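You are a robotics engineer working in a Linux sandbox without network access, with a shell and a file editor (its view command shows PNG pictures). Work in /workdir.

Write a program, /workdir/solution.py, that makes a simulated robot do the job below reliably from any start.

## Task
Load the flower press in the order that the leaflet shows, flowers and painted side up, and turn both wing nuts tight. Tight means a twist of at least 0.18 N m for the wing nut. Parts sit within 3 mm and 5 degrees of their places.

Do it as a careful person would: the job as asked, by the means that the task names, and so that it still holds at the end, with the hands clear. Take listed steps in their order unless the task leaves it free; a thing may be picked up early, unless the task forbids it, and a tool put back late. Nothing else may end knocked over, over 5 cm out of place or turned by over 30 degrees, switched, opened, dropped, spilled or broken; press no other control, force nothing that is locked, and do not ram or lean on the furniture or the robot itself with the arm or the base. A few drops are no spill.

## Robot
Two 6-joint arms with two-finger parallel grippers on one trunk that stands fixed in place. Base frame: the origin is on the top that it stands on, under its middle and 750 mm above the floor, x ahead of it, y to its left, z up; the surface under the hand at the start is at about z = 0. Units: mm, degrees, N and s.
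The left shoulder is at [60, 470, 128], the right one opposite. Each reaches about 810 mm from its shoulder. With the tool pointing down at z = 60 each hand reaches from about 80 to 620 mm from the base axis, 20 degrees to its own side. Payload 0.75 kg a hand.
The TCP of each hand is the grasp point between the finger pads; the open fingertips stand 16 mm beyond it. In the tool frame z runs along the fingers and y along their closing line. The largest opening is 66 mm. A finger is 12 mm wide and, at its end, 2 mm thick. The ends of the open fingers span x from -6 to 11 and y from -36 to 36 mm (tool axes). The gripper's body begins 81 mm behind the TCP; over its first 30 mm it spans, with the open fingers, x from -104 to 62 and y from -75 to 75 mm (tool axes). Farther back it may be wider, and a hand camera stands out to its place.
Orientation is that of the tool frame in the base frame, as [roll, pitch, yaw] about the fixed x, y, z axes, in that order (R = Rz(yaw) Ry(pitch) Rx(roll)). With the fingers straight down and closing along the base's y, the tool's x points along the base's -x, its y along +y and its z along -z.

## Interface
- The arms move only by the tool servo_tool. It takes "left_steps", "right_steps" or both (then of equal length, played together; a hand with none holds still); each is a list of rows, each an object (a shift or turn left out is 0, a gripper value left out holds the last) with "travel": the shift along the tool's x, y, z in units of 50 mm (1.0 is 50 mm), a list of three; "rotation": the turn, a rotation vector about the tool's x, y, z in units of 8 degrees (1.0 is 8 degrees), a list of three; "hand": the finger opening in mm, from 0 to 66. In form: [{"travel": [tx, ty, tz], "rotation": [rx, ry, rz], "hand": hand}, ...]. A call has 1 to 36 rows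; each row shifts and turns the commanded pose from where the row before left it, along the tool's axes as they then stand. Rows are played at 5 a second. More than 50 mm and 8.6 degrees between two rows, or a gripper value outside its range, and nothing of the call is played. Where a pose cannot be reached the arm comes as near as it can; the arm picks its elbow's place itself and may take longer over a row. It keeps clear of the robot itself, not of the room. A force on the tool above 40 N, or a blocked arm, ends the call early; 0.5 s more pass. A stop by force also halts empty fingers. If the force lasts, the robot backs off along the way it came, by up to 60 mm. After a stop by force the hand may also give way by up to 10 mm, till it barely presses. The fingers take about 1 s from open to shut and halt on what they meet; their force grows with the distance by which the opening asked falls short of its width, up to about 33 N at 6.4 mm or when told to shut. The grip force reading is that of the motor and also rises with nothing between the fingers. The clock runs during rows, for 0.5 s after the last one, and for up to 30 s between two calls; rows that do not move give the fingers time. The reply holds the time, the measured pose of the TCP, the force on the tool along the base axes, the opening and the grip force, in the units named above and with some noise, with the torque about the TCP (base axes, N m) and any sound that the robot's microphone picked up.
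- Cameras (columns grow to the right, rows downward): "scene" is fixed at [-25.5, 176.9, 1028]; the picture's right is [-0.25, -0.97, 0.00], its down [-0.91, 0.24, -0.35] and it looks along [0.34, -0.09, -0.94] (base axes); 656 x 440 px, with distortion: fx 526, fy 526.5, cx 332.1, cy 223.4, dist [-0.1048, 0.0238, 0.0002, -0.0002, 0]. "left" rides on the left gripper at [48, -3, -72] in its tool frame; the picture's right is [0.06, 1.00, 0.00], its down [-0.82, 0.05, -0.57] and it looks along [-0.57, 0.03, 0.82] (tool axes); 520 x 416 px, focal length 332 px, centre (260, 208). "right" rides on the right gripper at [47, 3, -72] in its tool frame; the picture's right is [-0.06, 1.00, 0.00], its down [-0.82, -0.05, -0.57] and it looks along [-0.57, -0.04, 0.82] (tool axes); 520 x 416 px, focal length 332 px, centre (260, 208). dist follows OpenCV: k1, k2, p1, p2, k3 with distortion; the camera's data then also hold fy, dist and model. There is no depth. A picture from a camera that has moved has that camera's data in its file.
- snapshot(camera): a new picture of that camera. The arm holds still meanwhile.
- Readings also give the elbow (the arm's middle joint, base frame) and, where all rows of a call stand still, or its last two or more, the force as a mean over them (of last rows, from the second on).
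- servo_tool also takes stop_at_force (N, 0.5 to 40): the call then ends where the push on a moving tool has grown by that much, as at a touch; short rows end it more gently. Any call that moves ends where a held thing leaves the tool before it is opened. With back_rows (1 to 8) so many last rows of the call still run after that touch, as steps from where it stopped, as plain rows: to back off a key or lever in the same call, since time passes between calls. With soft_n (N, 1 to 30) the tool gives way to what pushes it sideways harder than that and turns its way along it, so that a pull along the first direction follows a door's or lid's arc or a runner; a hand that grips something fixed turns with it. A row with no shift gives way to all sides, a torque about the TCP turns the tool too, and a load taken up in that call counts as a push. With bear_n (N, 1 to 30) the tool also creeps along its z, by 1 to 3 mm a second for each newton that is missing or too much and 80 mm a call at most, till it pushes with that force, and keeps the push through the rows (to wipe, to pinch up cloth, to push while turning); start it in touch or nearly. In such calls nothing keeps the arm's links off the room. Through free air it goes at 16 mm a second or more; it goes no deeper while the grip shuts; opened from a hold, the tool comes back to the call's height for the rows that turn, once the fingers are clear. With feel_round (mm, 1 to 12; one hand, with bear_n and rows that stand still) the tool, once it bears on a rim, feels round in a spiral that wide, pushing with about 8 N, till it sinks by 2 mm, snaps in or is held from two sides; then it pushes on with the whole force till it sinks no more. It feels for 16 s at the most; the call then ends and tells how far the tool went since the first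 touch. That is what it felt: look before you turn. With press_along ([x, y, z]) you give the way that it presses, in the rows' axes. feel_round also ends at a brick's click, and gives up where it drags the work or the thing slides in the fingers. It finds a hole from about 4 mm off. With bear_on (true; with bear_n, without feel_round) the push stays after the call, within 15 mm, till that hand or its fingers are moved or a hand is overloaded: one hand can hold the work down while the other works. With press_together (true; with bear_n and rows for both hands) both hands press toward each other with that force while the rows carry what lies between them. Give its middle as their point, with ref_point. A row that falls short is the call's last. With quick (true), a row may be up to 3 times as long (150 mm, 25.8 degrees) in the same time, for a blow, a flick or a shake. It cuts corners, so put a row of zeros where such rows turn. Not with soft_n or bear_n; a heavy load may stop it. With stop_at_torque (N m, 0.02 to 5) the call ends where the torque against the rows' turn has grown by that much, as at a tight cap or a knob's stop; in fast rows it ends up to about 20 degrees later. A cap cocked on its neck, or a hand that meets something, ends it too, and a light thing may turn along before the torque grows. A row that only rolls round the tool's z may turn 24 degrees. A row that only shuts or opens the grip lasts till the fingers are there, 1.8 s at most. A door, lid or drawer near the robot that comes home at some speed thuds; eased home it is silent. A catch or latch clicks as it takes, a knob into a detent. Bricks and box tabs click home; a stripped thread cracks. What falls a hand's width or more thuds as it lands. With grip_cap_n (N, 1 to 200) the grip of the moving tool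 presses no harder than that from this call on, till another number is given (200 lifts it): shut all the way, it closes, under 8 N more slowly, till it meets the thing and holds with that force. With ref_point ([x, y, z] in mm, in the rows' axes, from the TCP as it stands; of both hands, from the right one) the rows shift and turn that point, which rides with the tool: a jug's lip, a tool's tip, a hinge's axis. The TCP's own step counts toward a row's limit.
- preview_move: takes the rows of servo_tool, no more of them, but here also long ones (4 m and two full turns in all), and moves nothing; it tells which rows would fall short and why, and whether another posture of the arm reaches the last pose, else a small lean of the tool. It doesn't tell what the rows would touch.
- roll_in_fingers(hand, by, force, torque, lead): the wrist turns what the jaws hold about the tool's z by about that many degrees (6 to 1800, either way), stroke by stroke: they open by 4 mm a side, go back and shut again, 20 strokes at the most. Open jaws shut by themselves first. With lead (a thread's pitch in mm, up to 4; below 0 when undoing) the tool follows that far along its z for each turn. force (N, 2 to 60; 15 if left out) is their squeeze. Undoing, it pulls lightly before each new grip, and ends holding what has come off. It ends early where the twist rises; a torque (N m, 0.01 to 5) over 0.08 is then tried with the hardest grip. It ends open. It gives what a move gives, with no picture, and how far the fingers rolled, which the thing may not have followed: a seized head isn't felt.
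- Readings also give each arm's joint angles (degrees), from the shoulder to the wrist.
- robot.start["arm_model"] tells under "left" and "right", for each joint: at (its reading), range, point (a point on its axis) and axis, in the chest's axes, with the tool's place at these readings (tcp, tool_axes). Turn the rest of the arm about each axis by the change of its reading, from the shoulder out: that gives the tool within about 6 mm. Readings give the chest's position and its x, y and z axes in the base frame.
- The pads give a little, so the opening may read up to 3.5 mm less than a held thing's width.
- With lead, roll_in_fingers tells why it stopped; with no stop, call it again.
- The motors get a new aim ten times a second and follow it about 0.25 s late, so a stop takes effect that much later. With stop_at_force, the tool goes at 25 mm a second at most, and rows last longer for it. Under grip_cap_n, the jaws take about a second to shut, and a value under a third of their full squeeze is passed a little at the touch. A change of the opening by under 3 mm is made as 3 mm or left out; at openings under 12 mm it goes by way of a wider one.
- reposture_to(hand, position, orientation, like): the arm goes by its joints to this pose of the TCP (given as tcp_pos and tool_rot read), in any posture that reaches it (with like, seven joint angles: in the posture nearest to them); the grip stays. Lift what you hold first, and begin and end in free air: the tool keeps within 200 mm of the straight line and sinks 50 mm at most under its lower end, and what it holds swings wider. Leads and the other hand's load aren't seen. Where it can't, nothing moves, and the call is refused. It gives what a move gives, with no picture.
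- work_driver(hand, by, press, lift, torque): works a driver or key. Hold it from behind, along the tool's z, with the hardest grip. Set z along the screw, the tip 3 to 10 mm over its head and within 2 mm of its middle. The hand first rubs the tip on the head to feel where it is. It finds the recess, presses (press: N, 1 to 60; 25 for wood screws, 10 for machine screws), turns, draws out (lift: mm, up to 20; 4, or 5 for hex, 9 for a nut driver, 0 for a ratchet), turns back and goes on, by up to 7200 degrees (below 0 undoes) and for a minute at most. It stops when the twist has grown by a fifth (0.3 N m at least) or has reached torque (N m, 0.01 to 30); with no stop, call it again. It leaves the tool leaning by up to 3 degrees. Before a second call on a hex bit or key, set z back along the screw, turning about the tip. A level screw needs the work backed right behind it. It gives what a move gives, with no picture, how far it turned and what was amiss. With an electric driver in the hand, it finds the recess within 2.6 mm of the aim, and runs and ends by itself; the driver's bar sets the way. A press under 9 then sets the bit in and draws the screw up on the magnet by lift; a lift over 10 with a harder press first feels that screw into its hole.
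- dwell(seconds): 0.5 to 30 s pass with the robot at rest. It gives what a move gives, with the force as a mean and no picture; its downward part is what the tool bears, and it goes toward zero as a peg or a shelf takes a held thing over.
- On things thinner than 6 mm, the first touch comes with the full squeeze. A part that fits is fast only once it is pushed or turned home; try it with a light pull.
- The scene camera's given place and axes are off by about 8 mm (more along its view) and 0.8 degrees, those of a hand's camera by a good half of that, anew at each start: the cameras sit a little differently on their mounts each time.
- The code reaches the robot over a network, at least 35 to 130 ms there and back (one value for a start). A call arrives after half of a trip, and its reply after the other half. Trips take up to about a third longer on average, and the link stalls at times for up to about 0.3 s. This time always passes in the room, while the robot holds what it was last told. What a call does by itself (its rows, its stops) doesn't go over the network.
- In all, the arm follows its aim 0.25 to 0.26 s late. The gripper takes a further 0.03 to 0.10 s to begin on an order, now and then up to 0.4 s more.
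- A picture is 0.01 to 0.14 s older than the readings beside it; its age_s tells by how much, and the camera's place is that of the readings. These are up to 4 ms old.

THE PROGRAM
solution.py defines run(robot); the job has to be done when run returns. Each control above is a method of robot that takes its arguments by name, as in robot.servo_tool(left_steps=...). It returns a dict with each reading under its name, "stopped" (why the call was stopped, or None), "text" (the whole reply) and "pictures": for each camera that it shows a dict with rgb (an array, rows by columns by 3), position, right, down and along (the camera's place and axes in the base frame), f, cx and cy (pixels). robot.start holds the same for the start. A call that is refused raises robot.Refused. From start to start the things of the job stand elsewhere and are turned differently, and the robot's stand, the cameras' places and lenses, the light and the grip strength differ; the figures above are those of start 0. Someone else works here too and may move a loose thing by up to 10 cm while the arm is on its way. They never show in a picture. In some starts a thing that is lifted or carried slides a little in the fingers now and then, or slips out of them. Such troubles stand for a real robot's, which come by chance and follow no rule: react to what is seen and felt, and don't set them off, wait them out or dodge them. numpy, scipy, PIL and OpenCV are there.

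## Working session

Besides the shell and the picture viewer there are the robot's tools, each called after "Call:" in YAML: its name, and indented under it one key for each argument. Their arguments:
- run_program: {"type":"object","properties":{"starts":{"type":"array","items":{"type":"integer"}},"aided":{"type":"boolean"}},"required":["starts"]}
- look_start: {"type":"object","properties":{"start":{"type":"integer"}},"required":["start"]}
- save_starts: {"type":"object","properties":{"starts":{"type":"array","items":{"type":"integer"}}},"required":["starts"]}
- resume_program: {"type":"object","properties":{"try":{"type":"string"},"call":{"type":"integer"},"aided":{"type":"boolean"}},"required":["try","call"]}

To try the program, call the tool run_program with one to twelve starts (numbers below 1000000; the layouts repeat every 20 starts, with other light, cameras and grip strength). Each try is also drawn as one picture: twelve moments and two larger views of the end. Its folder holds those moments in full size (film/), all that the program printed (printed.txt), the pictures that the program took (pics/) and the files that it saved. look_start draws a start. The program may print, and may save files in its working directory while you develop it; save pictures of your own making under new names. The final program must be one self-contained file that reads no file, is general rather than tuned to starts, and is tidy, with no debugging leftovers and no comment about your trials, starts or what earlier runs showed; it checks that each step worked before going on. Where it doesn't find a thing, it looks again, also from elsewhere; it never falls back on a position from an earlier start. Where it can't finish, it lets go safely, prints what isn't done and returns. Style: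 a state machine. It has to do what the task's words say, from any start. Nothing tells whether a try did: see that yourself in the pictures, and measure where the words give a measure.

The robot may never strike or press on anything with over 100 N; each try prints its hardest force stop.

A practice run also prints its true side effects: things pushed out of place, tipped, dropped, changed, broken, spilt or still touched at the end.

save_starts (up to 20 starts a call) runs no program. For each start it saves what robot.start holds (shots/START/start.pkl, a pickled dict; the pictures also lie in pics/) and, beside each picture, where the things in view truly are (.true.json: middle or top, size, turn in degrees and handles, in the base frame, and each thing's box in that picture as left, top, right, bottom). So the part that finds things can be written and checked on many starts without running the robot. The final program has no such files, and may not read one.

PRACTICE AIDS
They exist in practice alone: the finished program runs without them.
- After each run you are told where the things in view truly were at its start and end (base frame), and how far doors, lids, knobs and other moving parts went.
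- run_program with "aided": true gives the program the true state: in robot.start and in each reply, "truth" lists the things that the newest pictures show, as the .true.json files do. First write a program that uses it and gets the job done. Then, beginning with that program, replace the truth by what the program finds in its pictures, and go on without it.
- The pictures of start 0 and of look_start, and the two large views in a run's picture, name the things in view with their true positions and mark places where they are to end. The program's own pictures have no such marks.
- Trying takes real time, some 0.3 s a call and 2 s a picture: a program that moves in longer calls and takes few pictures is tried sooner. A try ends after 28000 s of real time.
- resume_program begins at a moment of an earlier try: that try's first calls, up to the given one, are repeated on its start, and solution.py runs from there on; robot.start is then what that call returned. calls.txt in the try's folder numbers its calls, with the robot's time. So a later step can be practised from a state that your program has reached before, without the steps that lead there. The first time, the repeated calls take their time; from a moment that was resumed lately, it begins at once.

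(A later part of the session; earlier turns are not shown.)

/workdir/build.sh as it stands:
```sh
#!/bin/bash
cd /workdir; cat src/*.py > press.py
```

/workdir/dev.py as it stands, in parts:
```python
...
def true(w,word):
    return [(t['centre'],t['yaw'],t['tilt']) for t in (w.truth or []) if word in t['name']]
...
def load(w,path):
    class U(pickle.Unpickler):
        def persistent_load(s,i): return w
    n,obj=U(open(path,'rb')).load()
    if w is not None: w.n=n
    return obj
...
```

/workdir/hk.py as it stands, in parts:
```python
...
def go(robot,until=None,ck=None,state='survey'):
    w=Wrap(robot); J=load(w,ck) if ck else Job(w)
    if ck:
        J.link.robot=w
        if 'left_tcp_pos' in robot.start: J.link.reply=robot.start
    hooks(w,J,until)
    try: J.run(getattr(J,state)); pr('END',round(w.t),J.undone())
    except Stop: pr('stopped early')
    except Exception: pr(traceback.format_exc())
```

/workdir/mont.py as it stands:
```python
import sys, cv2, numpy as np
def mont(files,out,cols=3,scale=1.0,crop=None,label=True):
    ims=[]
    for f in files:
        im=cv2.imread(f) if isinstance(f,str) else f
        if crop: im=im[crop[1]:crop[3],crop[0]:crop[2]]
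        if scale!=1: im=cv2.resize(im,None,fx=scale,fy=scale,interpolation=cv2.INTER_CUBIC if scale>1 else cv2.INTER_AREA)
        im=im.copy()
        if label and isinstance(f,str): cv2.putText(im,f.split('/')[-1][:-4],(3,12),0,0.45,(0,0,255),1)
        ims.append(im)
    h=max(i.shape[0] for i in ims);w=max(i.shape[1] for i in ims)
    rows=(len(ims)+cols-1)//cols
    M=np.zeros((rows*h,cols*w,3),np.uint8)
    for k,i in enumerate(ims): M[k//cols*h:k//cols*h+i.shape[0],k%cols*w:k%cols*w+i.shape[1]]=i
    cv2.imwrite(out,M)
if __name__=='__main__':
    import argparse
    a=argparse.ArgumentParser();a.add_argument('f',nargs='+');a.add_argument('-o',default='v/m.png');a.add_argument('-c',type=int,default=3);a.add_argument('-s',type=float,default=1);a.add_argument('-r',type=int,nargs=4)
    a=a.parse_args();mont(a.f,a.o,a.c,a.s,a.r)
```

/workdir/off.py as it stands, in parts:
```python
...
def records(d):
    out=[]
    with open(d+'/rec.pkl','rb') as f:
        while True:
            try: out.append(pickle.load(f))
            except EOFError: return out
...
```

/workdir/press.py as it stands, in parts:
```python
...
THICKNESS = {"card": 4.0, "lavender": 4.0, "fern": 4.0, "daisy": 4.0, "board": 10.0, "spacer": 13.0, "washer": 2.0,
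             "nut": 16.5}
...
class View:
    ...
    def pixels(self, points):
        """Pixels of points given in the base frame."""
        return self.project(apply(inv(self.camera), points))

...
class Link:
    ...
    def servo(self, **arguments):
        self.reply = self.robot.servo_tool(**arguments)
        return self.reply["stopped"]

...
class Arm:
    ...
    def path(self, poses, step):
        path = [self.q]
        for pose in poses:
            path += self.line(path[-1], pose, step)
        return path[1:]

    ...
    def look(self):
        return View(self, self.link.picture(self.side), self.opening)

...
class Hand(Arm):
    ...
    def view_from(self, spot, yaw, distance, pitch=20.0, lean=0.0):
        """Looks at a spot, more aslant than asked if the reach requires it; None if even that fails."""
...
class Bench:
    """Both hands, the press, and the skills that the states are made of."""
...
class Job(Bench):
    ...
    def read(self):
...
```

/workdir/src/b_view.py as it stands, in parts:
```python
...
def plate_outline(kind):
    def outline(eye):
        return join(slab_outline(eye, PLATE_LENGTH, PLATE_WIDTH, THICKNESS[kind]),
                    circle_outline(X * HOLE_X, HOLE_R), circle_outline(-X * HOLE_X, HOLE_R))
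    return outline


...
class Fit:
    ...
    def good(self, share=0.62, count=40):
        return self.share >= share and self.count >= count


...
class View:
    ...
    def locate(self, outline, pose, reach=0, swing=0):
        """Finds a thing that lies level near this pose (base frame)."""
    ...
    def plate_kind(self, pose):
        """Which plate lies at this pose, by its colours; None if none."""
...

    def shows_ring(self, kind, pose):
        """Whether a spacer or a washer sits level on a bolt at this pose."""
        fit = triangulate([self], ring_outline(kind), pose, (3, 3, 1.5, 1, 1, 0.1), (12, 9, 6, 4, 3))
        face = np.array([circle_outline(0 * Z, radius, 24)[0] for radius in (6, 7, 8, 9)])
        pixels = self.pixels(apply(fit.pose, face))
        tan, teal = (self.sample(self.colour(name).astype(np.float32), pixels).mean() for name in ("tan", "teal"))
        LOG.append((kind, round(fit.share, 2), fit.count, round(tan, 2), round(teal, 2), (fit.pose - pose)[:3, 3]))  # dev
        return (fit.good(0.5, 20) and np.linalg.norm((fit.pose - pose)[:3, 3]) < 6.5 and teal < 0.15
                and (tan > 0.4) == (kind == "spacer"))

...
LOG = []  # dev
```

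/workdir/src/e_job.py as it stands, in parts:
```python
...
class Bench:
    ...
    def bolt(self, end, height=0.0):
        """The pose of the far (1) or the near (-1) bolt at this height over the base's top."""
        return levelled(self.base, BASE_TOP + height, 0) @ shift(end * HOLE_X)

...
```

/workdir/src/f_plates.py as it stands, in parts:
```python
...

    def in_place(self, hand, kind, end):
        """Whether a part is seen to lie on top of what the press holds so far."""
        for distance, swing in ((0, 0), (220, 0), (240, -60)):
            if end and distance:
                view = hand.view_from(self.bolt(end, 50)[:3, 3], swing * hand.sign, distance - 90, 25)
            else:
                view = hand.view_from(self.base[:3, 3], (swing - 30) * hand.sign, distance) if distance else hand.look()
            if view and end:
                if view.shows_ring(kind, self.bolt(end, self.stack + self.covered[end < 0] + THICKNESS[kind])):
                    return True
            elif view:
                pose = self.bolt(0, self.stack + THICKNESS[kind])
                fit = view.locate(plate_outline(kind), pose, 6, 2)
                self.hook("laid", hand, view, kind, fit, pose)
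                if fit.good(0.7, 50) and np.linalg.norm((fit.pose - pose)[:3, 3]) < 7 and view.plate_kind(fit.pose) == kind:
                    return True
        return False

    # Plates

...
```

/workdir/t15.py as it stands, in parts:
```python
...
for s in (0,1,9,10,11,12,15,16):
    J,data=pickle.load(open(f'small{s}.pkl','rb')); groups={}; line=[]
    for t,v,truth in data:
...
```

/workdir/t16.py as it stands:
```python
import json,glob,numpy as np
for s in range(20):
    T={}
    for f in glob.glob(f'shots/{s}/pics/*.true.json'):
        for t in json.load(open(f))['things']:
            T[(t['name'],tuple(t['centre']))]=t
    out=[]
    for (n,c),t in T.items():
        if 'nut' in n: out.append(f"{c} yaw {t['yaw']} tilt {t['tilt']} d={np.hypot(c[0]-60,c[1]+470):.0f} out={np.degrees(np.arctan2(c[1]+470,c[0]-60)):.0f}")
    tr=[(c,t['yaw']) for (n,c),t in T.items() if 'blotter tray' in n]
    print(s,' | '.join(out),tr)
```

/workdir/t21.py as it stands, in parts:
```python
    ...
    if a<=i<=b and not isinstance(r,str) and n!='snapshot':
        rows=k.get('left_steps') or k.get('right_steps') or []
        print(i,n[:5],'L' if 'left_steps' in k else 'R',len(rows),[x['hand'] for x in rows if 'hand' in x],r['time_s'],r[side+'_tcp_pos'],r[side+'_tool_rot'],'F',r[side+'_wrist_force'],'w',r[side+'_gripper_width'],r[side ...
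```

```bash
cd /workdir && python3 - <<'EOF'
import re
p='src/e_job.py'; s=open(p).read()
old=s[s.index("    def in_place(self, hand, kind, end):"):] if "    def in_place" in s else None
p='src/f_plates.py'; s=open(p).read()
a=s.index("    def in_place(self, hand, kind, end):"); b=s.index("    # Plates")
s=s[:a]+'''    def in_place(self, hand, kind, end):
        """Whether a part is seen to lie on top of what the press holds so far."""
        for distance, swing in ((0, 0), (220, 0), (240, -60)):
            pose = self.bolt(end, self.stack + self.covered[end < 0] * abs(end) + THICKNESS[kind])
            if not distance:
                view = hand.look()
            elif end:
                view = hand.view_from(pose[:3, 3], swing * hand.sign, distance - 90, 25)
            else:
                view = hand.view_from(pose[:3, 3], (swing - 30) * hand.sign, distance)
            if view and (view.shows_ring if end else view.shows_plate)(kind, pose):
                return True
        return False

'''+s[b:]
open(p,'w').write(s)
p='src/b_view.py'; s=open(p).read()
s=s.replace('''    def shows_ring(self, kind, pose):''','''    def shows_plate(self, kind, pose):
        """Whether a plate lies at this pose; a card's edges hardly show against the base, so its colour has to do."""
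        fit = self.locate(plate_outline(kind), pose, 6, 2)
        LOG.append((kind, round(fit.share, 2), fit.count, self.plate_kind(pose), (fit.pose - pose)[:3, 3]))  # dev
        if kind == "card":
            return self.plate_kind(pose) == kind
        return self.plate_kind(fit.pose) == kind and fit.good(0.55) and np.linalg.norm((fit.pose - pose)[:3, 3]) < 7

    def shows_ring(self, kind, pose):''')
open(p,'w').write(s)
EOF
./build.sh
python3 - <<'EOF'
import pickle,sys
sys.path.insert(0,'/workdir')
from off import *
R=records('/workdir/runs/036_start13')
t=[r[2]['truth'] for r in R if isinstance(r[2],dict) and r[2].get('truth')]
print(t[-1][:3])
for i,r in enumerate(R):
    if isinstance(r[2],dict) and r[2].get('stopped'): print(i+205,r[2]['stopped'],r[2]['left_tcp_pos'],r[2]['right_tcp_pos'])
EOF
```

```text
[{'name': 'flower press base', 'centre': [273.0, 12.0, 41.0], 'size': [210.0, 84.0, 81.0], 'yaw': 3.0, 'tilt': 0, 'foot_top_z': [0.0, 81.0]}, {'name': 'corrugated card', 'centre': [274.0, 12.0, 18.0], 'size': [170.0, 52.0, 4.0], 'yaw': 3.0, 'tilt': 0, 'foot_top_z': [16.0, 20.0]}, {'name': 'lavender blotter', 'centre': [388.0, -235.0, 16.0], 'size': [170.0, 52.0, 4.0], 'yaw': -92.0, 'tilt': 0, 'foot_top_z': [14.0, 18.0]}]
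```

```bash
cd /workdir && cat >> hk.py <<'EOF'
def override(w):
    """in_place is logged but the truth decides"""
    real=Bench.in_place
    def f(self,hand,kind,end):
        said=real(self,hand,kind,end)
        while P.LOG: pr('  check',*P.LOG.pop(0))
        pose=self.bolt(end,self.stack+self.covered[end<0]*abs(end)+THICKNESS[kind]/2)
        d=min([np.linalg.norm(np.array(t[0])-pose[:3,3]) for t in true(w,kind)]+[99])
        pr('  IN_PLACE',kind,end,said,round(d,1),[t for t in true(w,kind) if np.linalg.norm(np.array(t[0])-pose[:3,3])<60])
        return said or d<7
    Bench.in_place=f
EOF
sed -i 's/^def go(robot,until=None,ck=None,state=.survey.):/def go(robot,until=None,ck=None,state="survey",over=False):/; s/^    hooks(w,J,until)$/    hooks(w,J,until)\n    if over: override(w)/' hk.py
cat > solution.py <<'EOF'
import sys; sys.path.insert(0,'/workdir')
from hk import *
def run(robot):
    go(robot, None, ck='/workdir/runs/033_start13/ck_204.pkl', state='fit_part', over=True)
EOF
```

```text
(no output)
```

Call:
resume_program:
  try: "033_start13"
  call: 204
  aided: true

```text
start 13: the program ran to its end; ended at 1629 s after 630 calls; force stops 0; side effects: none; picture: runs/037_start13/film.png
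truly, at the start (base frame, mm): flower press base middle [339.0, 128.0, 41.0], turned 20.0 degrees; corrugated card middle [245.0, 320.0, 16.0], turned -89.0 degrees; lavender blotter middle [395.0, -220.0, 16.0], turned -91.0 degrees; corrugated card middle [319.0, 320.0, 16.0], turned -89.0 degrees; fern blotter middle [245.0, -220.0, 16.0], turned -90.0 degrees; corrugated card middle [395.0, 320.0, 16.0], turned -91.0 degrees; daisy blotter middle [319.0, -220.0, 16.0], turned -89.0 degrees; corrugated card middle [469.0, 320.0, 16.0], turned -91.0 degrees; painted top board middle [469.0, -220.0, 19.0], turned -90.0 degrees; bobbin spacer middle [297.0, 450.0, 12.0], turned -90.0 degrees; washer middle [247.0, -350.0, 15.0], turned -90.0 degrees; bobbin spacer middle [374.0, 500.0, 7.0], turned -114.0 degrees; washer middle [302.0, -350.0, 15.0], turned -90.0 degrees; wing nut middle [396.0, -340.0, 12.0], turned -171.0 degrees; wing nut middle [607.0, -357.0, 6.0], turned -57.0 degrees; blotter tray middle [357.0, -255.0, 9.0], turned -90.0 degrees
truly, at the end (base frame, mm): flower press base middle [334.0, 130.0, 41.0], turned 19.0 degrees; corrugated card middle [335.0, 130.0, 18.0], turned 18.0 degrees; lavender blotter middle [333.0, 130.0, 22.0], turned -161.0 degrees; corrugated card middle [334.0, 129.0, 26.0], turned 19.0 degrees; fern blotter middle [334.0, 130.0, 30.0], turned -162.0 degrees; corrugated card middle [335.0, 130.0, 34.0], turned 19.0 degrees; daisy blotter middle [334.0, 129.0, 38.0], turned -161.0 degrees; corrugated card middle [334.0, 130.0, 42.0], turned 18.0 degrees; painted top board middle [334.0, 129.0, 49.0], turned -161.0 degrees; bobbin spacer middle [398.0, 152.0, 60.0], turned -51.0 degrees; washer middle [271.0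, 108.0, 68.0], turned 164.0 degrees; bobbin spacer middle [270.0, 108.0, 60.0], turned -4.0 degrees; washer middle [399.0, 151.0, 68.0], turned -153.0 degrees; wing nut middle [399.0, 152.0, 79.0], turned -93.0 degrees; wing nut middle [270.0, 109.0, 79.0], turned 86.0 degrees; blotter tray middle [356.0, -265.0, 9.0], turned -92.0 degrees
tighten: the nut is not between the fingers
tighten: the grip on the nut was lost
tighten: the grip on the nut was lost
The press is loaded and tight.
```

```bash
cd /workdir && cat runs/037_start13/out.txt | cut -c1-190 | grep -v -e '^  close' -e '^  plate' | head -150
```

```text
STATE fit_part ('card', 0) t 0 call 204 real 0 [274.89   2.83   3.28] [([276.0, 6.0, 41.0], 4.0, 0)]
  hover 449 [-0.3   0.21  2.37  0.12] held [-2.01 -0.28  3.94  0.2   0.17  0.83]
  end [18.05 16.32] 0.92 76.0 [-1.84 -0.35  3.49  0.21 -0.21  0.83]
  check card 0.63 58.0 card [ 1.1  -0.15  0.77]
  IN_PLACE card 0 True 3.2 [([276.0, 7.0, 18.0], 3.0, 0)]
STATE fit_part ('lavender', 0) t 458 call 227 real 58 [275.22   4.45   3.36] [([276.0, 7.0, 41.0], 3.0, 0)]
  hover 510 [0.24 1.21 2.14 0.18] held [-1.24 -0.38  3.65 -0.1  -0.5   0.55]
  end [22.51 20.86] 0.88 71.0 [-0.91 -0.35  3.27 -0.23 -0.68  0.41]
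  check lavender 0.92 83.0 lavender [-1.77  0.51  1.87]
  IN_PLACE lavender 0 True 3.0 [([274.0, 7.0, 22.0], -177.0, 0)]
STATE fit_part ('card', 0) t 519 call 256 real 144 [274.95   4.85   3.41] [([275.0, 6.0, 41.0], 3.0, 0)]
  hover 561 [ 0.34  0.05  1.54 -0.01] held [-1.07 -0.35  3.71  0.24  0.02  0.28]
  end [17.51 15.12] 0.87 71.0 [-1.03 -0.44  3.11  0.21  0.14  0.39]
  check card 0.83 80.0 card [6.79 0.09 1.25]
  IN_PLACE card 0 True 2.7 [([274.0, 8.0, 18.0], 3.0, 0), ([274.0, 6.0, 26.0], 4.0, 0)]
STATE fit_part ('fern', 0) t 570 call 280 real 214 [274.31   3.95   3.28] [([274.0, 7.0, 41.0], 4.0, 0)]
  hover 615 [ 0.08 -0.03  2.8   0.1 ] held [-0.99 -0.37  3.99 -0.29  0.04 -0.1 ]
  end [17.39 15.87] 0.86 70.0 [-0.37 -0.29  2.19  0.16 -0.7  -0.04]
  check fern 0.84 75.0 None [-1.63  0.1   1.57]
  check fern 0.87 116.0 fern [-2.03  0.1   1.8 ]
  IN_PLACE fern 0 True 2.4 [([273.0, 6.0, 30.0], -177.0, 0)]
STATE fit_part ('card', 0) t 625 call 309 real 292 [273.8    4.69   3.59] [([274.0, 7.0, 41.0], 4.0, 0)]
  hover 651 [ 0.55  0.16  1.4  -0.  ] held [ 2.86 -0.35  3.76  0.35 -0.18  0.03]
  end [21.15 19.83] 0.86 69.0 [ 3.1  -0.41  3.57  0.5  -0.44  0.08]
  check card 0.81 73.0 card [-0.24  0.31  1.15]
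  IN_PLACE card 0 True 3.7 [([274.0, 9.0, 18.0], 4.0, 0), ([272.0, 8.0, 26.0], 4.0, 0), ([273.0, 8.0, 34.0], 4.0, 0)]
STATE fit_part ('daisy', 0) t 659 call 328 real 344 [273.61   4.81   3.44] [([273.0, 9.0, 41.0], 4.0, 0)]
  hover 708 [-0.32  0.94 -0.2   0.01] held [-2.1  -0.43  3.67 -0.15 -0.46 -0.21]
  end [19.71 17.97] 0.89 72.0 [-1.88 -0.41  3.29 -0.11 -0.51 -0.24]
  check daisy 0.9 81.0 daisy [-0.79 -0.75  1.67]
  IN_PLACE daisy 0 True 2.3 [([273.0, 7.0, 38.0], -176.0, 0)]
STATE fit_part ('card', 0) t 716 call 356 real 435 [272.37   5.8    3.78] [([273.0, 8.0, 41.0], 4.0, 0)]
  hover 749 [-0.14  0.54  1.15  0.11] held [ 3.67 -0.35  9.91 -0.01 -0.32  0.28]
  end [20.89 19.69] 0.86 70.0 [ 3.85 -0.37  9.8  -0.02 -0.59  0.3 ]
  check card 0.85 76.0 card [-1.11  0.27  1.4 ]
  IN_PLACE card 0 True 3.7 [([273.0, 9.0, 18.0], 3.0, 0), ([272.0, 8.0, 26.0], 4.0, 0), ([273.0, 9.0, 34.0], 4.0, 0), ([273.0, 9.0, 42.0], 3.0, 0)]
STATE fit_part ('board', 0) t 758 call 377 real 504 [272.91   5.75   3.56] [([272.0, 9.0, 41.0], 4.0, 0)]
  hover 806 [0.04 0.   2.67 0.08] held [ 2.59 -0.38 -2.4  -0.05 -0.13 -0.1 ]
  end [17.9  17.58] 0.87 68.0 [ 2.75 -0.37 -3.03  0.03 -1.   -0.2 ]
  check board 0.91 81.0 board [-0.47 -1.49  1.15]
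  IN_PLACE board 0 True 1.2 [([273.0, 6.0, 48.0], -176.0, 0)]
STATE fit_part ('spacer', 1) t 813 call 406 real 587 [272.07   6.23   3.76] [([274.0, 7.0, 41.0], 4.0, 0)]
  ring [296.29 441.91  18.51  -0.     0.66] 1.0 152.0 [[296.0, 444.0, 12.0], [374.0, 500.0, 7.0]]
  gripped 0 [2.28 0.34 2.47] 18.6
  hover 864 [-2.19  1.54  1.42  0.01] held [ 1.56 -0.2   3.6  -0.3   1.96  0.  ]
  end [22.55] 0.78 59.0 [ 1.64 -0.27  4.94 -0.64 -0.72  0.01]
  check spacer 0.93 71.0 0.84 0.0 [0.12 1.6  2.05]
  IN_PLACE spacer 1 True 4.8 [([342.0, 14.0, 60.0], -63.0, 0)]
STATE fit_part ('spacer', -1) t 871 call 434 real 679 [272.88   5.25   3.61] [([274.0, 9.0, 41.0], 5.0, 0)]
  ring [374.62 497.27  13.65   0.     0.22] 1.0 152.0 [[342.0, 14.0, 60.0], [374.0, 500.0, 7.0]]
  gripped -90 [ 3.28 -0.68  2.96] 17.8
  hover 918 [ 0.18  0.59 -0.28 -0.13] held [ 2.52 -0.31  3.17 -0.18  0.91  0.  ]
  end [20.14] 0.7 53.0 [ 3.38 -0.32  2.92 -0.15 -3.94  0.01]
  check spacer 0.88 67.0 0.82 0.0 [-2.04  1.52  1.45]
  IN_PLACE spacer -1 True 4.2 [([205.0, 5.0, 60.0], -23.0, 0)]
STATE fit_part ('washer', 1) t 926 call 461 real 772 [273.51   6.43   4.52] [([273.0, 10.0, 41.0], 4.0, 0)]
  ring [ 297.35 -358.92   13.71   -0.      0.45] 0.91 153.0 [[243.0, -356.0, 15.0], [298.0, -358.0, 15.0]]
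  gripped 60 [3.58 0.87 6.91] 20.6
  hover 977 [ 0.05 -0.65  2.89  0.02] held [ 2.82 -0.45  6.35 -0.04 -0.44 -0.  ]
  end [14.44] 0.7 74.0 [ 2.56 -0.41  4.49  0.27 -4.39  0.  ]
  check washer 0.66 71.0 0.0 0.0 [-0.73 -0.55  3.76]
  IN_PLACE washer 1 True 1.8 [([342.0, 13.0, 67.0], -164.0, 0)]
STATE fit_part ('washer', -1) t 984 call 490 real 892 [272.72   7.7    3.75] [([274.0, 9.0, 41.0], 3.0, 0)]
  ring [ 242.11 -356.83   14.74   -0.      0.66] 0.92 154.0 [[244.0, -356.0, 15.0], [342.0, 13.0, 67.0]]
  gripped 60 [ 3.03 -0.06  5.83] 20.5
  hover 1029 [ 0.26  0.63 -1.88  0.03] held [ 3.3  -0.22  6.34  0.14 -1.79  0.  ]
  end [6.5] 0.66 70.0 [ 2.87 -0.1   6.28  0.36 -4.12  0.  ]
  check washer 0.78 83.0 0.0 0.0 [-1.06  0.64  1.88]
  IN_PLACE washer -1 True 2.1 [([206.0, 5.0, 67.0], 152.0, 0)]
STATE fit_nut ('nut', 1) t 1036 call 517 real 990 [273.29   6.59   2.87] [([274.0, 9.0, 41.0], 3.0, 0)]
  nut 1042 [ 118.77 -263.33   13.34   99.43    0.93   -0.82] 0.95 122.0 [([120.0, -262.0, 10.0], -80.0, 0), ([122.0, -176.0, 10.0], 93.0, 0)]
  before 1046 [-0.08 -0.05  1.87] 0.93 66.0
  gripped 0 [ 0.31 -0.04  4.43] 34.6
  held 1056 [-0.49 -0.44  5.25 -0.48  1.29  0.11] 0.91 52.0 [([118.0, -269.0, 29.0], -80.0, 1), ([122.0, -176.0, 10.0], 93.0, 0)]
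  hover 1068 [-0.01  0.41  4.47 -0.03] held [-0.36 -0.46  5.06 -0.5   1.26  0.11]
  end [4.18] 0.35 17.0 [-0.97 -0.74  2.35 -0.18 -8.26  0.13]
  nut 1076 [340.78   9.66  91.93 100.97   0.65  -0.02] 0.94 62.0 0.8240520198170732 [([342.0, 11.0, 85.0], -79.0, 0), ([122.0, -176.0, 10.0], 93.0, 0)]
STATE fit_nut ('nut', -1) t 1076 call 539 real 1064 [273.13   6.64   3.08] [([274.0, 8.0, 41.0], 3.0, 0)]
  nut 1083 [ 121.08 -176.76   13.33   92.14    0.82   -0.78] 0.87 110.0 [([342.0, 11.0, 85.0], -79.0, 0), ([122.0, -176.0, 10.0], 93.0, 0)]
  before 1088 [-0.09  0.18  1.57] 0.94 67.0
  gripped 0 [-0.05  0.65  3.92] 34.2
  held 1102 [-1.06 -0.37  4.7  -0.14  1.19  0.05] 0.91 52.0 [([342.0, 11.0, 85.0], -79.0, 0), ([120.0, -184.0, 27.0], 93.0, 1)]
  hover 1122 [-0.8  -0.14  0.84  0.04] held [-0.86 -0.38  4.41 -0.23  1.12  0.05]
  end [6.71] 0.91 49.0 [-0.62 -0.23  2.33  1.03  0.55  0.02]
  nut 1132 [205.58   2.64  90.17  92.88   0.37   0.04] 0.85 53.0 0.6519038998983739 [([343.0, 11.0, 85.0], -79.0, 0), ([207.0, 4.0, 85.0], 93.0, 0)]
STATE tighten None t 1132 call 565 real 1145 [273.69   5.6    2.61] [([275.0, 8.0, 41.0], 3.0, 0)]
  pressing 1147 [ 1.11 -0.37  2.27] [-10.1, 14.4, 25.1]
  nut 1148 [205.96   2.8   89.86  92.07   0.48  -0.13] 0.84 52.0 0.6378048780487805 [([343.0, 9.0, 85.0], -80.0, 0), ([207.0, 4.0, 85.0], 92.0, 0)]
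  meet 1160 q6 73 [  1.08  -0.04 -12.58   0.13   0.9   -0.34] 0.82 61.0 [205.77   2.93  90.43] [([275.0, 6.0, 41.0], 2.0, 0)]
  meet 1162 q6 73 [ -0.17  -0.04 -12.69   0.28   0.89  -0.22] 0.86 64.0 [205.83   2.7   90.53] [([275.0, 6.0, 41.0], 2.0, 0)]
  meet 1164 q6 73 [ -0.28   0.2  -12.26   0.38   0.92  -0.3 ] 0.86 64.0 [205.84   2.73  90.59] [([275.0, 6.0, 41.0], 2.0, 0)]
  stroke 1167 0.0 76.68978093257854 [0.0] None 30.1
  meet 1171 q6 -30 [  0.41  -0.47 -11.08  -0.4    1.     0.29] 0.88 65.0 [206.68   2.22  90.11] [([276.0, 5.0, 41.0], 2.0, 0)]
  stroke 1174 76.68978093257854 180.2151971292742 [0.0] None 29.0
  meet 1177 q6 -30 [-1.74 -0.22 -9.04 -0.35  1.01  0.28] 0.91 67.0 [206.39   4.12  89.67] [([275.0, 6.0, 41.0], 1.0, 0)]
  stroke 1180 256.9049780618527 180.32154124541222 [0.0] None 30.6
  meet 1183 q6 -30 [ 1.42 -0.6  -8.17 -0.31  1.19  0.46] 0.93 68.0 [206.65   1.63  89.19] [([276.0, 5.0, 41.0], 2.0, 0)]
  stroke 1187 437.22651930726494 179.9968823362657 [0.0] None 30.7
  meet 1189 q6 -30 [-1.55 -1.1  -7.48 -0.27  1.22  0.25] 0.93 69.0 [206.59   4.11  88.59] [([275.0, 6.0, 41.0], 1.0, 0)]
  stroke 1193 617.2234016435307 180.42255433344567 [0.0] None 31.0
  meet 1195 q6 -30 [ 1.56 -0.07 -6.28 -0.23  1.39  0.34] 0.93 68.0 [206.97   1.23  88.18] [([276.0, 4.0, 41.0], 2.0, 0)]
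  stroke 1199 797.6459559769763 180.37535738534848 [0.0] None 31.2
  meet 1203 q6 -30 [ -0.92  -1.41 -11.9   -0.42   0.79   0.66] 0.88 65.0 [206.78   3.56  87.54] [([276.0, 6.0, 41.0], 1.0, 0)]
  stroke 1206 978.0213133623248 180.724373560763 [0.0] None 30.1
  meet 1211 q6 -30 [  0.81  -1.5  -11.53  -0.64   0.46  -0.04] 0.89 64.0 [207.23   1.07  87.2 ] [([276.0, 4.0, 41.0], 2.0, 0)]
  stroke 1214 1158.7456869230878 180.19058432570242 [0.0] None 28.5
  meet 1217 q6 -30 [ -0.05  -1.32 -10.82  -0.39   0.95   0.67] 0.88 65.0 [206.81   2.65  86.67] [([276.0, 5.0, 41.0], 1.0, 0)]
  stroke 1220 1338.9362712487903 180.40108159778327 [0.0] None 30.2
  meet 1223 q6 -30 [ 1.22 -1.16 -9.14 -0.57  0.97 -0.97] 0.89 64.0 [207.19   1.35  86.28] [([276.0, 4.0, 41.0], 2.0, 0)]
  stroke 1231 1519.3373528465736 184.0 [0.0, 0.03, 0.04, 0.04, 0.03, 0.03, 0.03, 0.0, 0.0] None 30.1
  meet 1234 q6 -25 [-0.22 -0.92 -7.78 -0.14  0.8   0.52] 0.9 66.0 [207.1    2.08  85.72] [([276.0, 4.0, 41.0], 1.0, 0)]
  stroke 1242 1703.3373528465736 184.0 [0.0, 0.05, 0.04, 0.02, 0.05, 0.03, 0.02, -0.02, 0.02] None 30.9
  meet 1245 q6 -21 [ 1.3  -1.01 -6.34 -0.3   0.96  0.08] 0.9 66.0 [207.07   1.01  85.38] [([276.0, 4.0, 41.0], 2.0, 0)]
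  stroke 1254 1887.3373528465736 184.0 [0.0, 0.06, 0.04, 0.03, 0.01, 0.05, 0.03, 0.02, 0.02] None 31.4
  meet 1258 q6 -18 [ -1.27  -1.18 -10.86  -0.29   0.49  -0.31] 0.82 61.0 [206.69   3.36  84.51] [([276.0, 5.0, 41.0], 1.0, 0)]
  stroke 1265 2071.3373528465736 119.0 [0.0, 0.04, 0.05, 0.05, 0.29, 0.35, 0.38, 0.43] None 30.1
STATE check_base None t 1278 call 659 real 1926 [273.69   5.6    2.61] [([276.0, 5.0, 41.0], 1.0, 0)]
STATE fetch_base None t 1281 call 661 real 1928 [274.91   1.4    1.12] [([276.0, 5.0, 41.0], 1.0, 0)]
STATE study None t 1281 call 661 real 1928 [274.91   1.4    1.12] [([276.0, 5.0, 41.0], 1.0, 0)]
STATE tighten None t 1281 call 661 real 1928 [274.91   1.4    1.12] [([276.0, 5.0, 41.0], 1.0, 0)]
  pressing 1293 [0.59 0.03 0.8 ] [-5.5, 17.5, 25.7]
  nut 1295 [342.69   4.27  91.59  99.43   0.57  -0.05] 0.89 59.0 0.8389624618902439 [([344.0, 6.0, 85.0], -81.0, 0), ([208.0, 3.0, 79.0], 68.0, 0)]
  meet 1307 q6 52 [ -0.86  -0.79 -10.4   -0.01   0.55  -0.2 ] 0.92 68.0 [342.76   4.    91.87] [([276.0, 4.0, 41.0], 1.0, 0)]
  stroke 1310 0.0 98.12212389021198 [0.0] None 30.2
  meet 1314 q6 -30 [  1.16  -1.78 -11.02  -0.49   0.83   0.74] 0.92 65.0 [343.17   4.45  91.93] [([276.0, 4.0, 41.0], 2.0, 0)]
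  stroke 1317 98.12212389021198 180.37452676834553 [0.0] None 29.0
  meet 1320 q6 -30 [ 4.9  -1.23 -7.47  0.14 -0.36 -1.34] 0.34 23.0 [343.19   0.95  89.97] [([278.0, 8.0, 41.0], 5.0, 0)]
TROUBLE 1320 call 678 tighten the nut is not between the fingers None
STATE check_base None t 1331 call 684 real 2130 [274.91   1.4    1.12] [([278.0, 8.0, 41.0], 4.0, 0)]
STATE fetch_base None t 1333 call 686 real 2132 [276.86   4.92   4.37] [([278.0, 8.0, 41.0], 4.0, 0)]
STATE study None t 1333 call 686 real 2132 [276.86   4.92   4.37] [([278.0, 8.0, 41.0], 4.0, 0)]
STATE tighten None t 1333 call 686 real 2132 [276.86   4.92   4.37] [([278.0, 8.0, 41.0], 4.0, 0)]
  pressing 1345 [ 0.19 -1.39  0.72] [-4.6, 17.7, 25.1]
  nut 1348 [ 344.36   11.92   91.4  -175.03    0.53    0.12] 0.93 62.0 0.8525851117886178 [([346.0, 14.0, 84.0], 5.0, 0), ([210.0, 3.0, 79.0], 71.0, 0)]
  meet 1367 q6 -34 [-1.39 -0.26 -9.92 -0.62  0.87  0.61] 0.91 67.0 [345.24  12.01  91.35] [([278.0, 8.0, 41.0], 5.0, 0)]
  stroke 1370 278.49665065855754 184.32368620550562 [0.0] None 30.2
  meet 1373 q6 -30 [ 0.85 -0.39 -9.69 -0.45  0.48  1.11] 0.89 65.0 [345.41  11.22  90.77] [([278.0, 7.0, 41.0], 5.0, 0)]
  stroke 1381 462.82033686406317 180.7814280018228 [0.0] None 23.4
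TROUBLE 1381 call 703 tighten the grip on the nut was lost None
STATE check_base None t 1395 call 709 real 2344 [276.86   4.92   4.37] [([279.0, 8.0, 41.0], 5.0, 0)]
STATE fetch_base None t 1397 call 711 real 2346 [277.96   4.73   5.28] [([279.0, 8.0, 41.0], 5.0, 0)]
STATE study None t 1397 call 711 real 2346 [277.96   4.73   5.28] [([279.0, 8.0, 41.0], 5.0, 0)]
STATE tighten None t 1397 call 711 real 2346 [277.96   4.73   5.28] [([279.0, 8.0, 41.0], 5.0, 0)]
  pressing 1413 [-1.26 -1.49  0.68] [-2.6, 13.8, 23.9]
  nut 1416 [ 345.6    12.43   90.28 -178.37    0.54    0.06] 0.91 63.0 0.838038300304878 [([347.0, 14.0, 83.0], 2.0, 0), ([211.0, 2.0, 79.0], 72.0, 0)]
  meet 1430 q6 -30 [ -0.07  -2.11 -12.42  -0.56   0.42   1.08] 0.89 67.0 [346.12  12.65  90.5 ] [([279.0, 7.0, 41.0], 6.0, 0)]
  stroke 1438 643.601764865886 180.99882269510567 [0.0] None 24.2
TROUBLE 1438 call 724 tighten the grip on the nut was lost None
STATE check_base None t 1452 call 730 real 2523 [277.96   4.73   5.28] [([280.0, 7.0, 41.0], 6.0, 0)]
STATE fetch_base None t 1455 call 732 real 2526 [279.17   3.87   6.02] [([280.0, 7.0, 41.0], 6.0, 0)]
```

```bash
cd /workdir && cat runs/037_start13/out.txt | cut -c1-190 | grep -v -e '^  close' -e '^  plate' | tail -n +151; cat t21.py; python3 - <<'EOF'
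import sys
sys.path.insert(0,'/workdir')
from off import *
R=records('/workdir/runs/037_start13')
for i,r in enumerate(R):
    n=i+205
    if n in (676,677,678,701,702,703,704,722,723,724,725) and r[0]=='servo_tool':
        d=r[2]; print(n,len(r[1].get('right_steps',[])),d['time_s'],d['right_tcp_pos'],d['right_tool_rot'],d['right_gripper_width'],d['right_finger_force'],d['right_wrist_force'],d['right_wrist_torque'],d['text'][:160].replace('\n',' '))
EOF
```

```text
STATE study None t 1455 call 732 real 2526 [279.17   3.87   6.02] [([280.0, 7.0, 41.0], 6.0, 0)]
STATE tighten None t 1455 call 732 real 2526 [279.17   3.87   6.02] [([280.0, 7.0, 41.0], 6.0, 0)]
  pressing 1471 [ 0.97 -0.08  0.73] [-4.2, 15.5, 22.8]
  nut 1474 [ 346.26   12.4    90.06 -179.49    0.51    0.08] 0.94 64.0 0.8259193978658537 [([348.0, 14.0, 83.0], -179.0, 0), ([212.0, 0.0, 79.0], 73.0, 0)]
  meet 1491 q6 -29 [-1.09 -0.35 -7.88 -0.24  1.15  0.51] 0.92 68.0 [347.18  12.75  90.02] [([280.0, 7.0, 41.0], 7.0, 0)]
  stroke 1494 824.6005875609917 179.78428886595117 [0.0] None 30.1
  meet 1498 q6 -30 [  1.56  -1.03 -14.52  -0.97   0.69   0.58] 0.89 65.0 [346.47   9.5   89.29] [([280.0, 4.0, 41.0], 5.0, 0)]
  meet 1500 q6 -30 [  2.03  -0.86 -10.68  -0.89   0.72   0.63] 0.9 64.0 [346.55   9.47  89.16] [([280.0, 4.0, 41.0], 6.0, 0)]
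  stroke 1504 1004.3848764269428 180.65300455218576 [0.0] None 29.1
  meet 1507 q6 -29 [-0.56 -1.83 -8.52 -0.56  0.87  1.44] 0.9 66.0 [347.11  11.98  88.85] [([280.0, 6.0, 41.0], 7.0, 0)]
  stroke 1510 1185.0378809791287 180.83606703769402 [0.0] None 30.6
  meet 1513 q6 -30 [ 1.68 -1.75 -5.46 -0.37  1.19  1.12] 0.92 65.0 [347.05  10.42  88.27] [([280.0, 5.0, 41.0], 6.0, 0)]
  stroke 1516 1365.8739480168226 181.20283706310386 [0.0] None 31.4
  meet 1520 q6 -30 [-0.12 -2.19 -9.54 -0.5   1.23  0.24] 0.9 66.0 [347.37  12.06  88.07] [([281.0, 5.0, 41.0], 7.0, 0)]
  stroke 1529 1547.0767850799266 184.0 [0.0, 0.02, 0.07, 0.0, 0.02, 0.03, 0.04, 0.04, 0.06] None 29.8
  meet 1533 q6 -26 [  3.1   -2.27 -12.43  -0.82   0.76   0.08] 0.87 58.0 [347.01   9.64  87.24] [([281.0, 4.0, 41.0], 6.0, 0)]
  meet 1548 q6 -27 [ 0.25  0.01 -9.33 -0.37  1.33  0.19] 0.86 64.0 [347.71  10.05  88.73] [([281.0, 4.0, 41.0], 6.0, 0)]
  stroke 1556 1731.0767850799266 184.0 [0.0, 0.07, 0.04, 0.03, 0.0, 0.03, 0.0, 0.01, 0.06] None 30.4
  meet 1560 q6 -23 [  0.39  -1.31 -10.32  -0.59   0.93   0.58] 0.92 68.0 [347.29   9.71  86.96] [([281.0, 4.0, 41.0], 6.0, 0)]
  stroke 1569 1915.0767850799266 184.0 [0.0, 0.01, 0.05, 0.0, 0.05, 0.07, 0.09, 0.1, 0.06] None 30.1
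  meet 1573 q6 -19 [ -0.58  -1.41 -12.48  -0.48   0.83   2.28] 0.88 65.0 [347.7   10.22  87.22] [([281.0, 4.0, 41.0], 7.0, 0)]
  stroke 1579 2099.0767850799266 105.42857142857143 [0.0, 0.03, 0.09, 0.21, 0.2, 0.52] None 26.9
STATE check_base None t 1593 call 816 real 3215 [279.17   3.87   6.02] [([280.0, 2.0, 41.0], 5.0, 0)]
STATE put_back None t 1595 call 818 real 3217 [279.23  -1.76   4.57] [([280.0, 2.0, 41.0], 5.0, 0)]
END 1629 []
import sys
from off import *
d,a,b=sys.argv[1],int(sys.argv[2]),int(sys.argv[3]); side=sys.argv[4] if len(sys.argv)>4 else 'right'
n0=int(sys.argv[5]) if len(sys.argv)>5 else 0
for i,(n,k,r) in enumerate(records(d),1+n0):
    if a<=i<=b and not isinstance(r,str) and n!='snapshot':
        rows=k.get('left_steps') or k.get('right_steps') or []
        print(i,n[:5],'L' if 'left_steps' in k else 'R',len(rows),[x['hand'] for x in rows if 'hand' in x],r['time_s'],r[side+'_tcp_pos'],r[side+'_tool_rot'],'F',r[side+'_wrist_force'],'w',r[side+'_gripper_width'],r[side+'_finger_force'],(r['stopped'] or '')[:60])
676 11 1317.3 [341.9, 7.8, 78.1] [-179.3, -0.4, 90.1] 29.0 33.7 [1.3, 1.1, -0.1] [0.06, -0.59, 0.05] time_s: 1317.3 left_tcp_pos: [177.7, 32.3, 31.0] left_tool_rot: [-179.9, 33.5, 91.2] left_wrist_force: [-2.2, 8.2, 22.7] left_wrist_torque: [0.18, 0.12, -0.07] 
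677 9 1320.5 [340.9, 8.2, 79.3] [179.1, 0.5, -90.9] 47.8 0.1 [0.1, 0.5, -1.2] [0.07, -0.02, 0.0] time_s: 1320.5 left_tcp_pos: [177.7, 31.9, 31.2] left_tool_rot: [-180.0, 33.6, 91.2] left_wrist_force: [-1.1, 7.8, 22.7] left_wrist_torque: [0.12, 0.03, 0.06] l
701 9 1372.8 [344.0, 14.3, 77.7] [178.9, 0.1, -91.1] 48.3 0.1 [-7.8, -12.7, -1.2] [0.16, -0.11, -0.01] time_s: 1372.8 left_tcp_pos: [177.5, 28.3, 31.3] left_tool_rot: [179.8, 34.1, 94.1] left_wrist_force: [-2.1, 7.5, 22.0] left_wrist_torque: [0.1, 0.09, 0.0] left
703 11 1380.8 [343.5, 13.4, 73.1] [-178.8, 0.4, 89.8] 23.4 33.5 [-8.5, -13.7, -6.9] [0.27, -0.4, 0.04] time_s: 1380.8 left_tcp_pos: [177.7, 27.9, 31.5] left_tool_rot: [179.8, 34.2, 94.1] left_wrist_force: [-1.6, 2.9, 18.8] left_wrist_torque: [0.15, 0.15, -0.11] l
704 3 1382.2 [344.4, 14.2, 72.8] [-179.0, 0.1, 89.5] 39.4 0.0 [4.0, 6.6, 1.7] [-0.23, 0.12, 0.02] time_s: 1382.2 left_tcp_pos: [177.8, 27.7, 31.4] left_tool_rot: [179.7, 34.2, 94.1] left_wrist_force: [-0.3, 5.3, 20.1] left_mean force: [-1.18, 5.29, 20.41] le
722 11 1430.0 [343.0, 14.7, 74.7] [179.0, 0.0, -90.7] 49.9 0.1 [-7.8, -14.4, -2.3] [0.15, -0.05, -0.02] time_s: 1430.0 left_tcp_pos: [176.4, 27.6, 31.2] left_tool_rot: [-180.0, 34.3, 95.1] left_wrist_force: [-2.1, 9.5, 22.4] left_wrist_torque: [0.1, 0.1, 0.03] lef
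724 11 1438.1 [344.8, 14.5, 71.6] [-178.9, 0.0, 89.9] 24.2 32.9 [6.0, 7.9, 7.1] [0.02, -0.09, 0.06] time_s: 1438.1 left_tcp_pos: [176.7, 27.0, 31.5] left_tool_rot: [180.0, 34.4, 95.1] left_wrist_force: [-0.4, 3.6, 18.4] left_wrist_torque: [0.16, 0.14, -0.08] l
725 3 1439.5 [343.4, 14.8, 71.3] [-178.8, 0.1, 89.3] 40.2 0.0 [1.5, 2.9, 1.5] [-0.15, 0.03, 0.05] time_s: 1439.5 left_tcp_pos: [176.8, 26.7, 31.4] left_tool_rot: [179.9, 34.4, 95.1] left_wrist_force: [-1.8, 6.9, 21.0] left_mean force: [-1.66, 6.54, 19.39] le
```

```bash
cd /workdir
python3 t16.py; python3 - <<'EOF'
import json
d=json.load(open('/workdir/shots/12/pics/'+sorted(__import__('os').listdir('/workdir/shots/12/pics'))[-1])) if 0 else None
import glob
f=sorted(glob.glob('/workdir/shots/12/pics/*scene*.true.json'))[0]
for t in json.load(open(f))['things'] if isinstance(json.load(open(f)),dict) else json.load(open(f)): 
    if any(k in t['name'] for k in('tray','nut','leaflet')): print(t)
EOF
```

```text
0 (356.0, -377.0, 12.0) yaw -28.0 tilt 90 d=310 out=17 | (549.0, -217.0, 6.0) yaw 83.0 tilt 114 d=551 out=27 [((357.0, -255.0, 9.0), -90.0)]
1 (349.0, -449.0, 12.0) yaw 108.0 tilt 90 d=290 out=4 [((351.0, -328.0, 9.0), -90.0)]
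2 (406.0, -367.0, 12.0) yaw 71.0 tilt 90 d=361 out=17 | (509.0, -419.0, 6.0) yaw -5.0 tilt 114 d=452 out=6 [((357.0, -255.0, 9.0), -90.0)]
3 (340.0, -445.0, 12.0) yaw 135.0 tilt 90 d=281 out=5 | (533.0, -335.0, 6.0) yaw 9.0 tilt 114 d=492 out=16 [((357.0, -355.0, 9.0), -90.0)]
4 (402.0, -389.0, 12.0) yaw -28.0 tilt 90 d=351 out=13 | (551.0, -210.0, 6.0) yaw 99.0 tilt 114 d=556 out=28 []
5 (377.0, -348.0, 15.0) yaw -10.0 tilt 0 d=340 out=21 [((357.0, -255.0, 9.0), -90.0)]
6 (369.0, -342.0, 15.0) yaw -12.0 tilt 0 d=334 out=23 | (556.0, -272.0, 6.0) yaw -34.0 tilt 114 d=534 out=22 [((352.0, -249.0, 9.0), -92.0)]
7 (390.0, -436.0, 12.0) yaw 94.0 tilt 90 d=332 out=6 | (567.0, -385.0, 6.0) yaw -172.0 tilt 114 d=514 out=10 []
8 (358.0, -415.0, 12.0) yaw 44.0 tilt 90 d=303 out=10 [((357.0, -305.0, 9.0), -90.0)]
9 (378.0, -425.0, 15.0) yaw -11.0 tilt 0 d=321 out=8 | (527.0, -444.0, 8.0) yaw -152.0 tilt 83 d=468 out=3 [((359.0, -331.0, 9.0), -91.0)]
10 (377.0, -448.0, 15.0) yaw -10.0 tilt 0 d=318 out=4 | (609.0, -418.0, 6.0) yaw 148.0 tilt 114 d=551 out=5 []
11 (400.0, -400.0, 7.0) yaw 180.0 tilt 104 d=347 out=12 | (420.0, -464.0, 7.0) yaw -171.0 tilt 90 d=360 out=1 [((357.0, -255.0, 9.0), -90.0)]
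12 (344.0, -503.0, 12.0) yaw -112.0 tilt 19 d=286 out=-7 | (539.0, -329.0, 7.0) yaw -64.0 tilt 90 d=499 out=16 [((357.0, -355.0, 9.0), -90.0)]
13 (396.0, -340.0, 12.0) yaw -171.0 tilt 90 d=360 out=21 | (607.0, -357.0, 6.0) yaw -57.0 tilt 114 d=559 out=12 [((357.0, -255.0, 9.0), -90.0)]
14 (330.0, -481.0, 12.0) yaw -99.0 tilt 90 d=270 out=-2 | (598.0, -316.0, 6.0) yaw 98.0 tilt 114 d=560 out=16 []
15 (360.0, -455.0, 12.0) yaw 111.0 tilt 90 d=300 out=3 | (490.0, -468.0, 12.0) yaw 3.0 tilt 90 d=430 out=0 [((355.0, -362.0, 9.0), -87.0)]
16 (360.0, -397.0, 9.0) yaw 124.0 tilt 75 d=309 out=14 | (425.0, -405.0, 6.0) yaw -176.0 tilt 114 d=371 out=10 [((357.0, -255.0, 9.0), -90.0)]
17 (363.0, -470.0, 12.0) yaw 176.0 tilt 90 d=303 out=0 | (585.0, -318.0, 6.0) yaw 150.0 tilt 114 d=547 out=16 [((358.0, -367.0, 9.0), -89.0)]
18 (377.0, -448.0, 15.0) yaw -10.0 tilt 0 d=318 out=4 | (475.0, -510.0, 6.0) yaw -138.0 tilt 114 d=417 out=-6 []
19 (321.0, -498.0, 10.0) yaw -88.0 tilt 93 d=262 out=-6 | (474.0, -485.0, 12.0) yaw 1.0 tilt 90 d=414 out=-2 []
{'name': 'wing nut', 'centre': [344.0, -503.0, 12.0], 'size': [37.0, 14.0, 20.0], 'yaw': -112.0, 'tilt': 19, 'foot_top_z': [-3.0, 27.0], 'box': [418, 370, 426, 388]}
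{'name': 'wing nut', 'centre': [539.0, -329.0, 7.0], 'size': [37.0, 14.0, 20.0], 'yaw': -64.0, 'tilt': 90, 'foot_top_z': [0.0, 14.0], 'box': [455, 278, 469, 291]}
{'name': 'blotter tray', 'centre': [357.0, -355.0, 9.0], 'size': [270.0, 310.0, 17.0], 'yaw': -90.0, 'tilt': 0, 'foot_top_z': [0.0, 17.0], 'box': [335, 250, 484, 395]}
```

```bash
cd /workdir && cat > t23.py <<'EOF'
from off import *
ims=[]
for s in (0,1,9,11,12,15,16):
    J,L=load(None,f'small{s}.pkl') if 0 else pickle.load(open(f'small{s}.pkl','rb'))
    seen=set()
    for t,v,ts in L:
        if t!='over' and 'nut' in t['name']:
            k=tuple(t['centre'])
            if k in seen: continue
            seen.add(k)
            im=v.raw[...,::-1].copy(); im=np.clip(im*(200/np.percentile(im,85)),0,255).astype(np.uint8)
            u=v.pixels(np.array(t['centre'],float)).astype(int); u=np.clip(u,100,[420,316])
            c=im[u[1]-100:u[1]+100,u[0]-100:u[0]+100].copy(); c=cv2.resize(c,None,fx=1.3,fy=1.3)
            cv2.putText(c,f"{s} {t['centre'][0]:.0f},{t['centre'][1]:.0f} t{t['tilt']}",(3,12),0,0.45,(0,0,255),1); ims.append(c)
mont(ims,'v/m.png',5)
EOF
python3 t23.py
```

```text
(no output)
```

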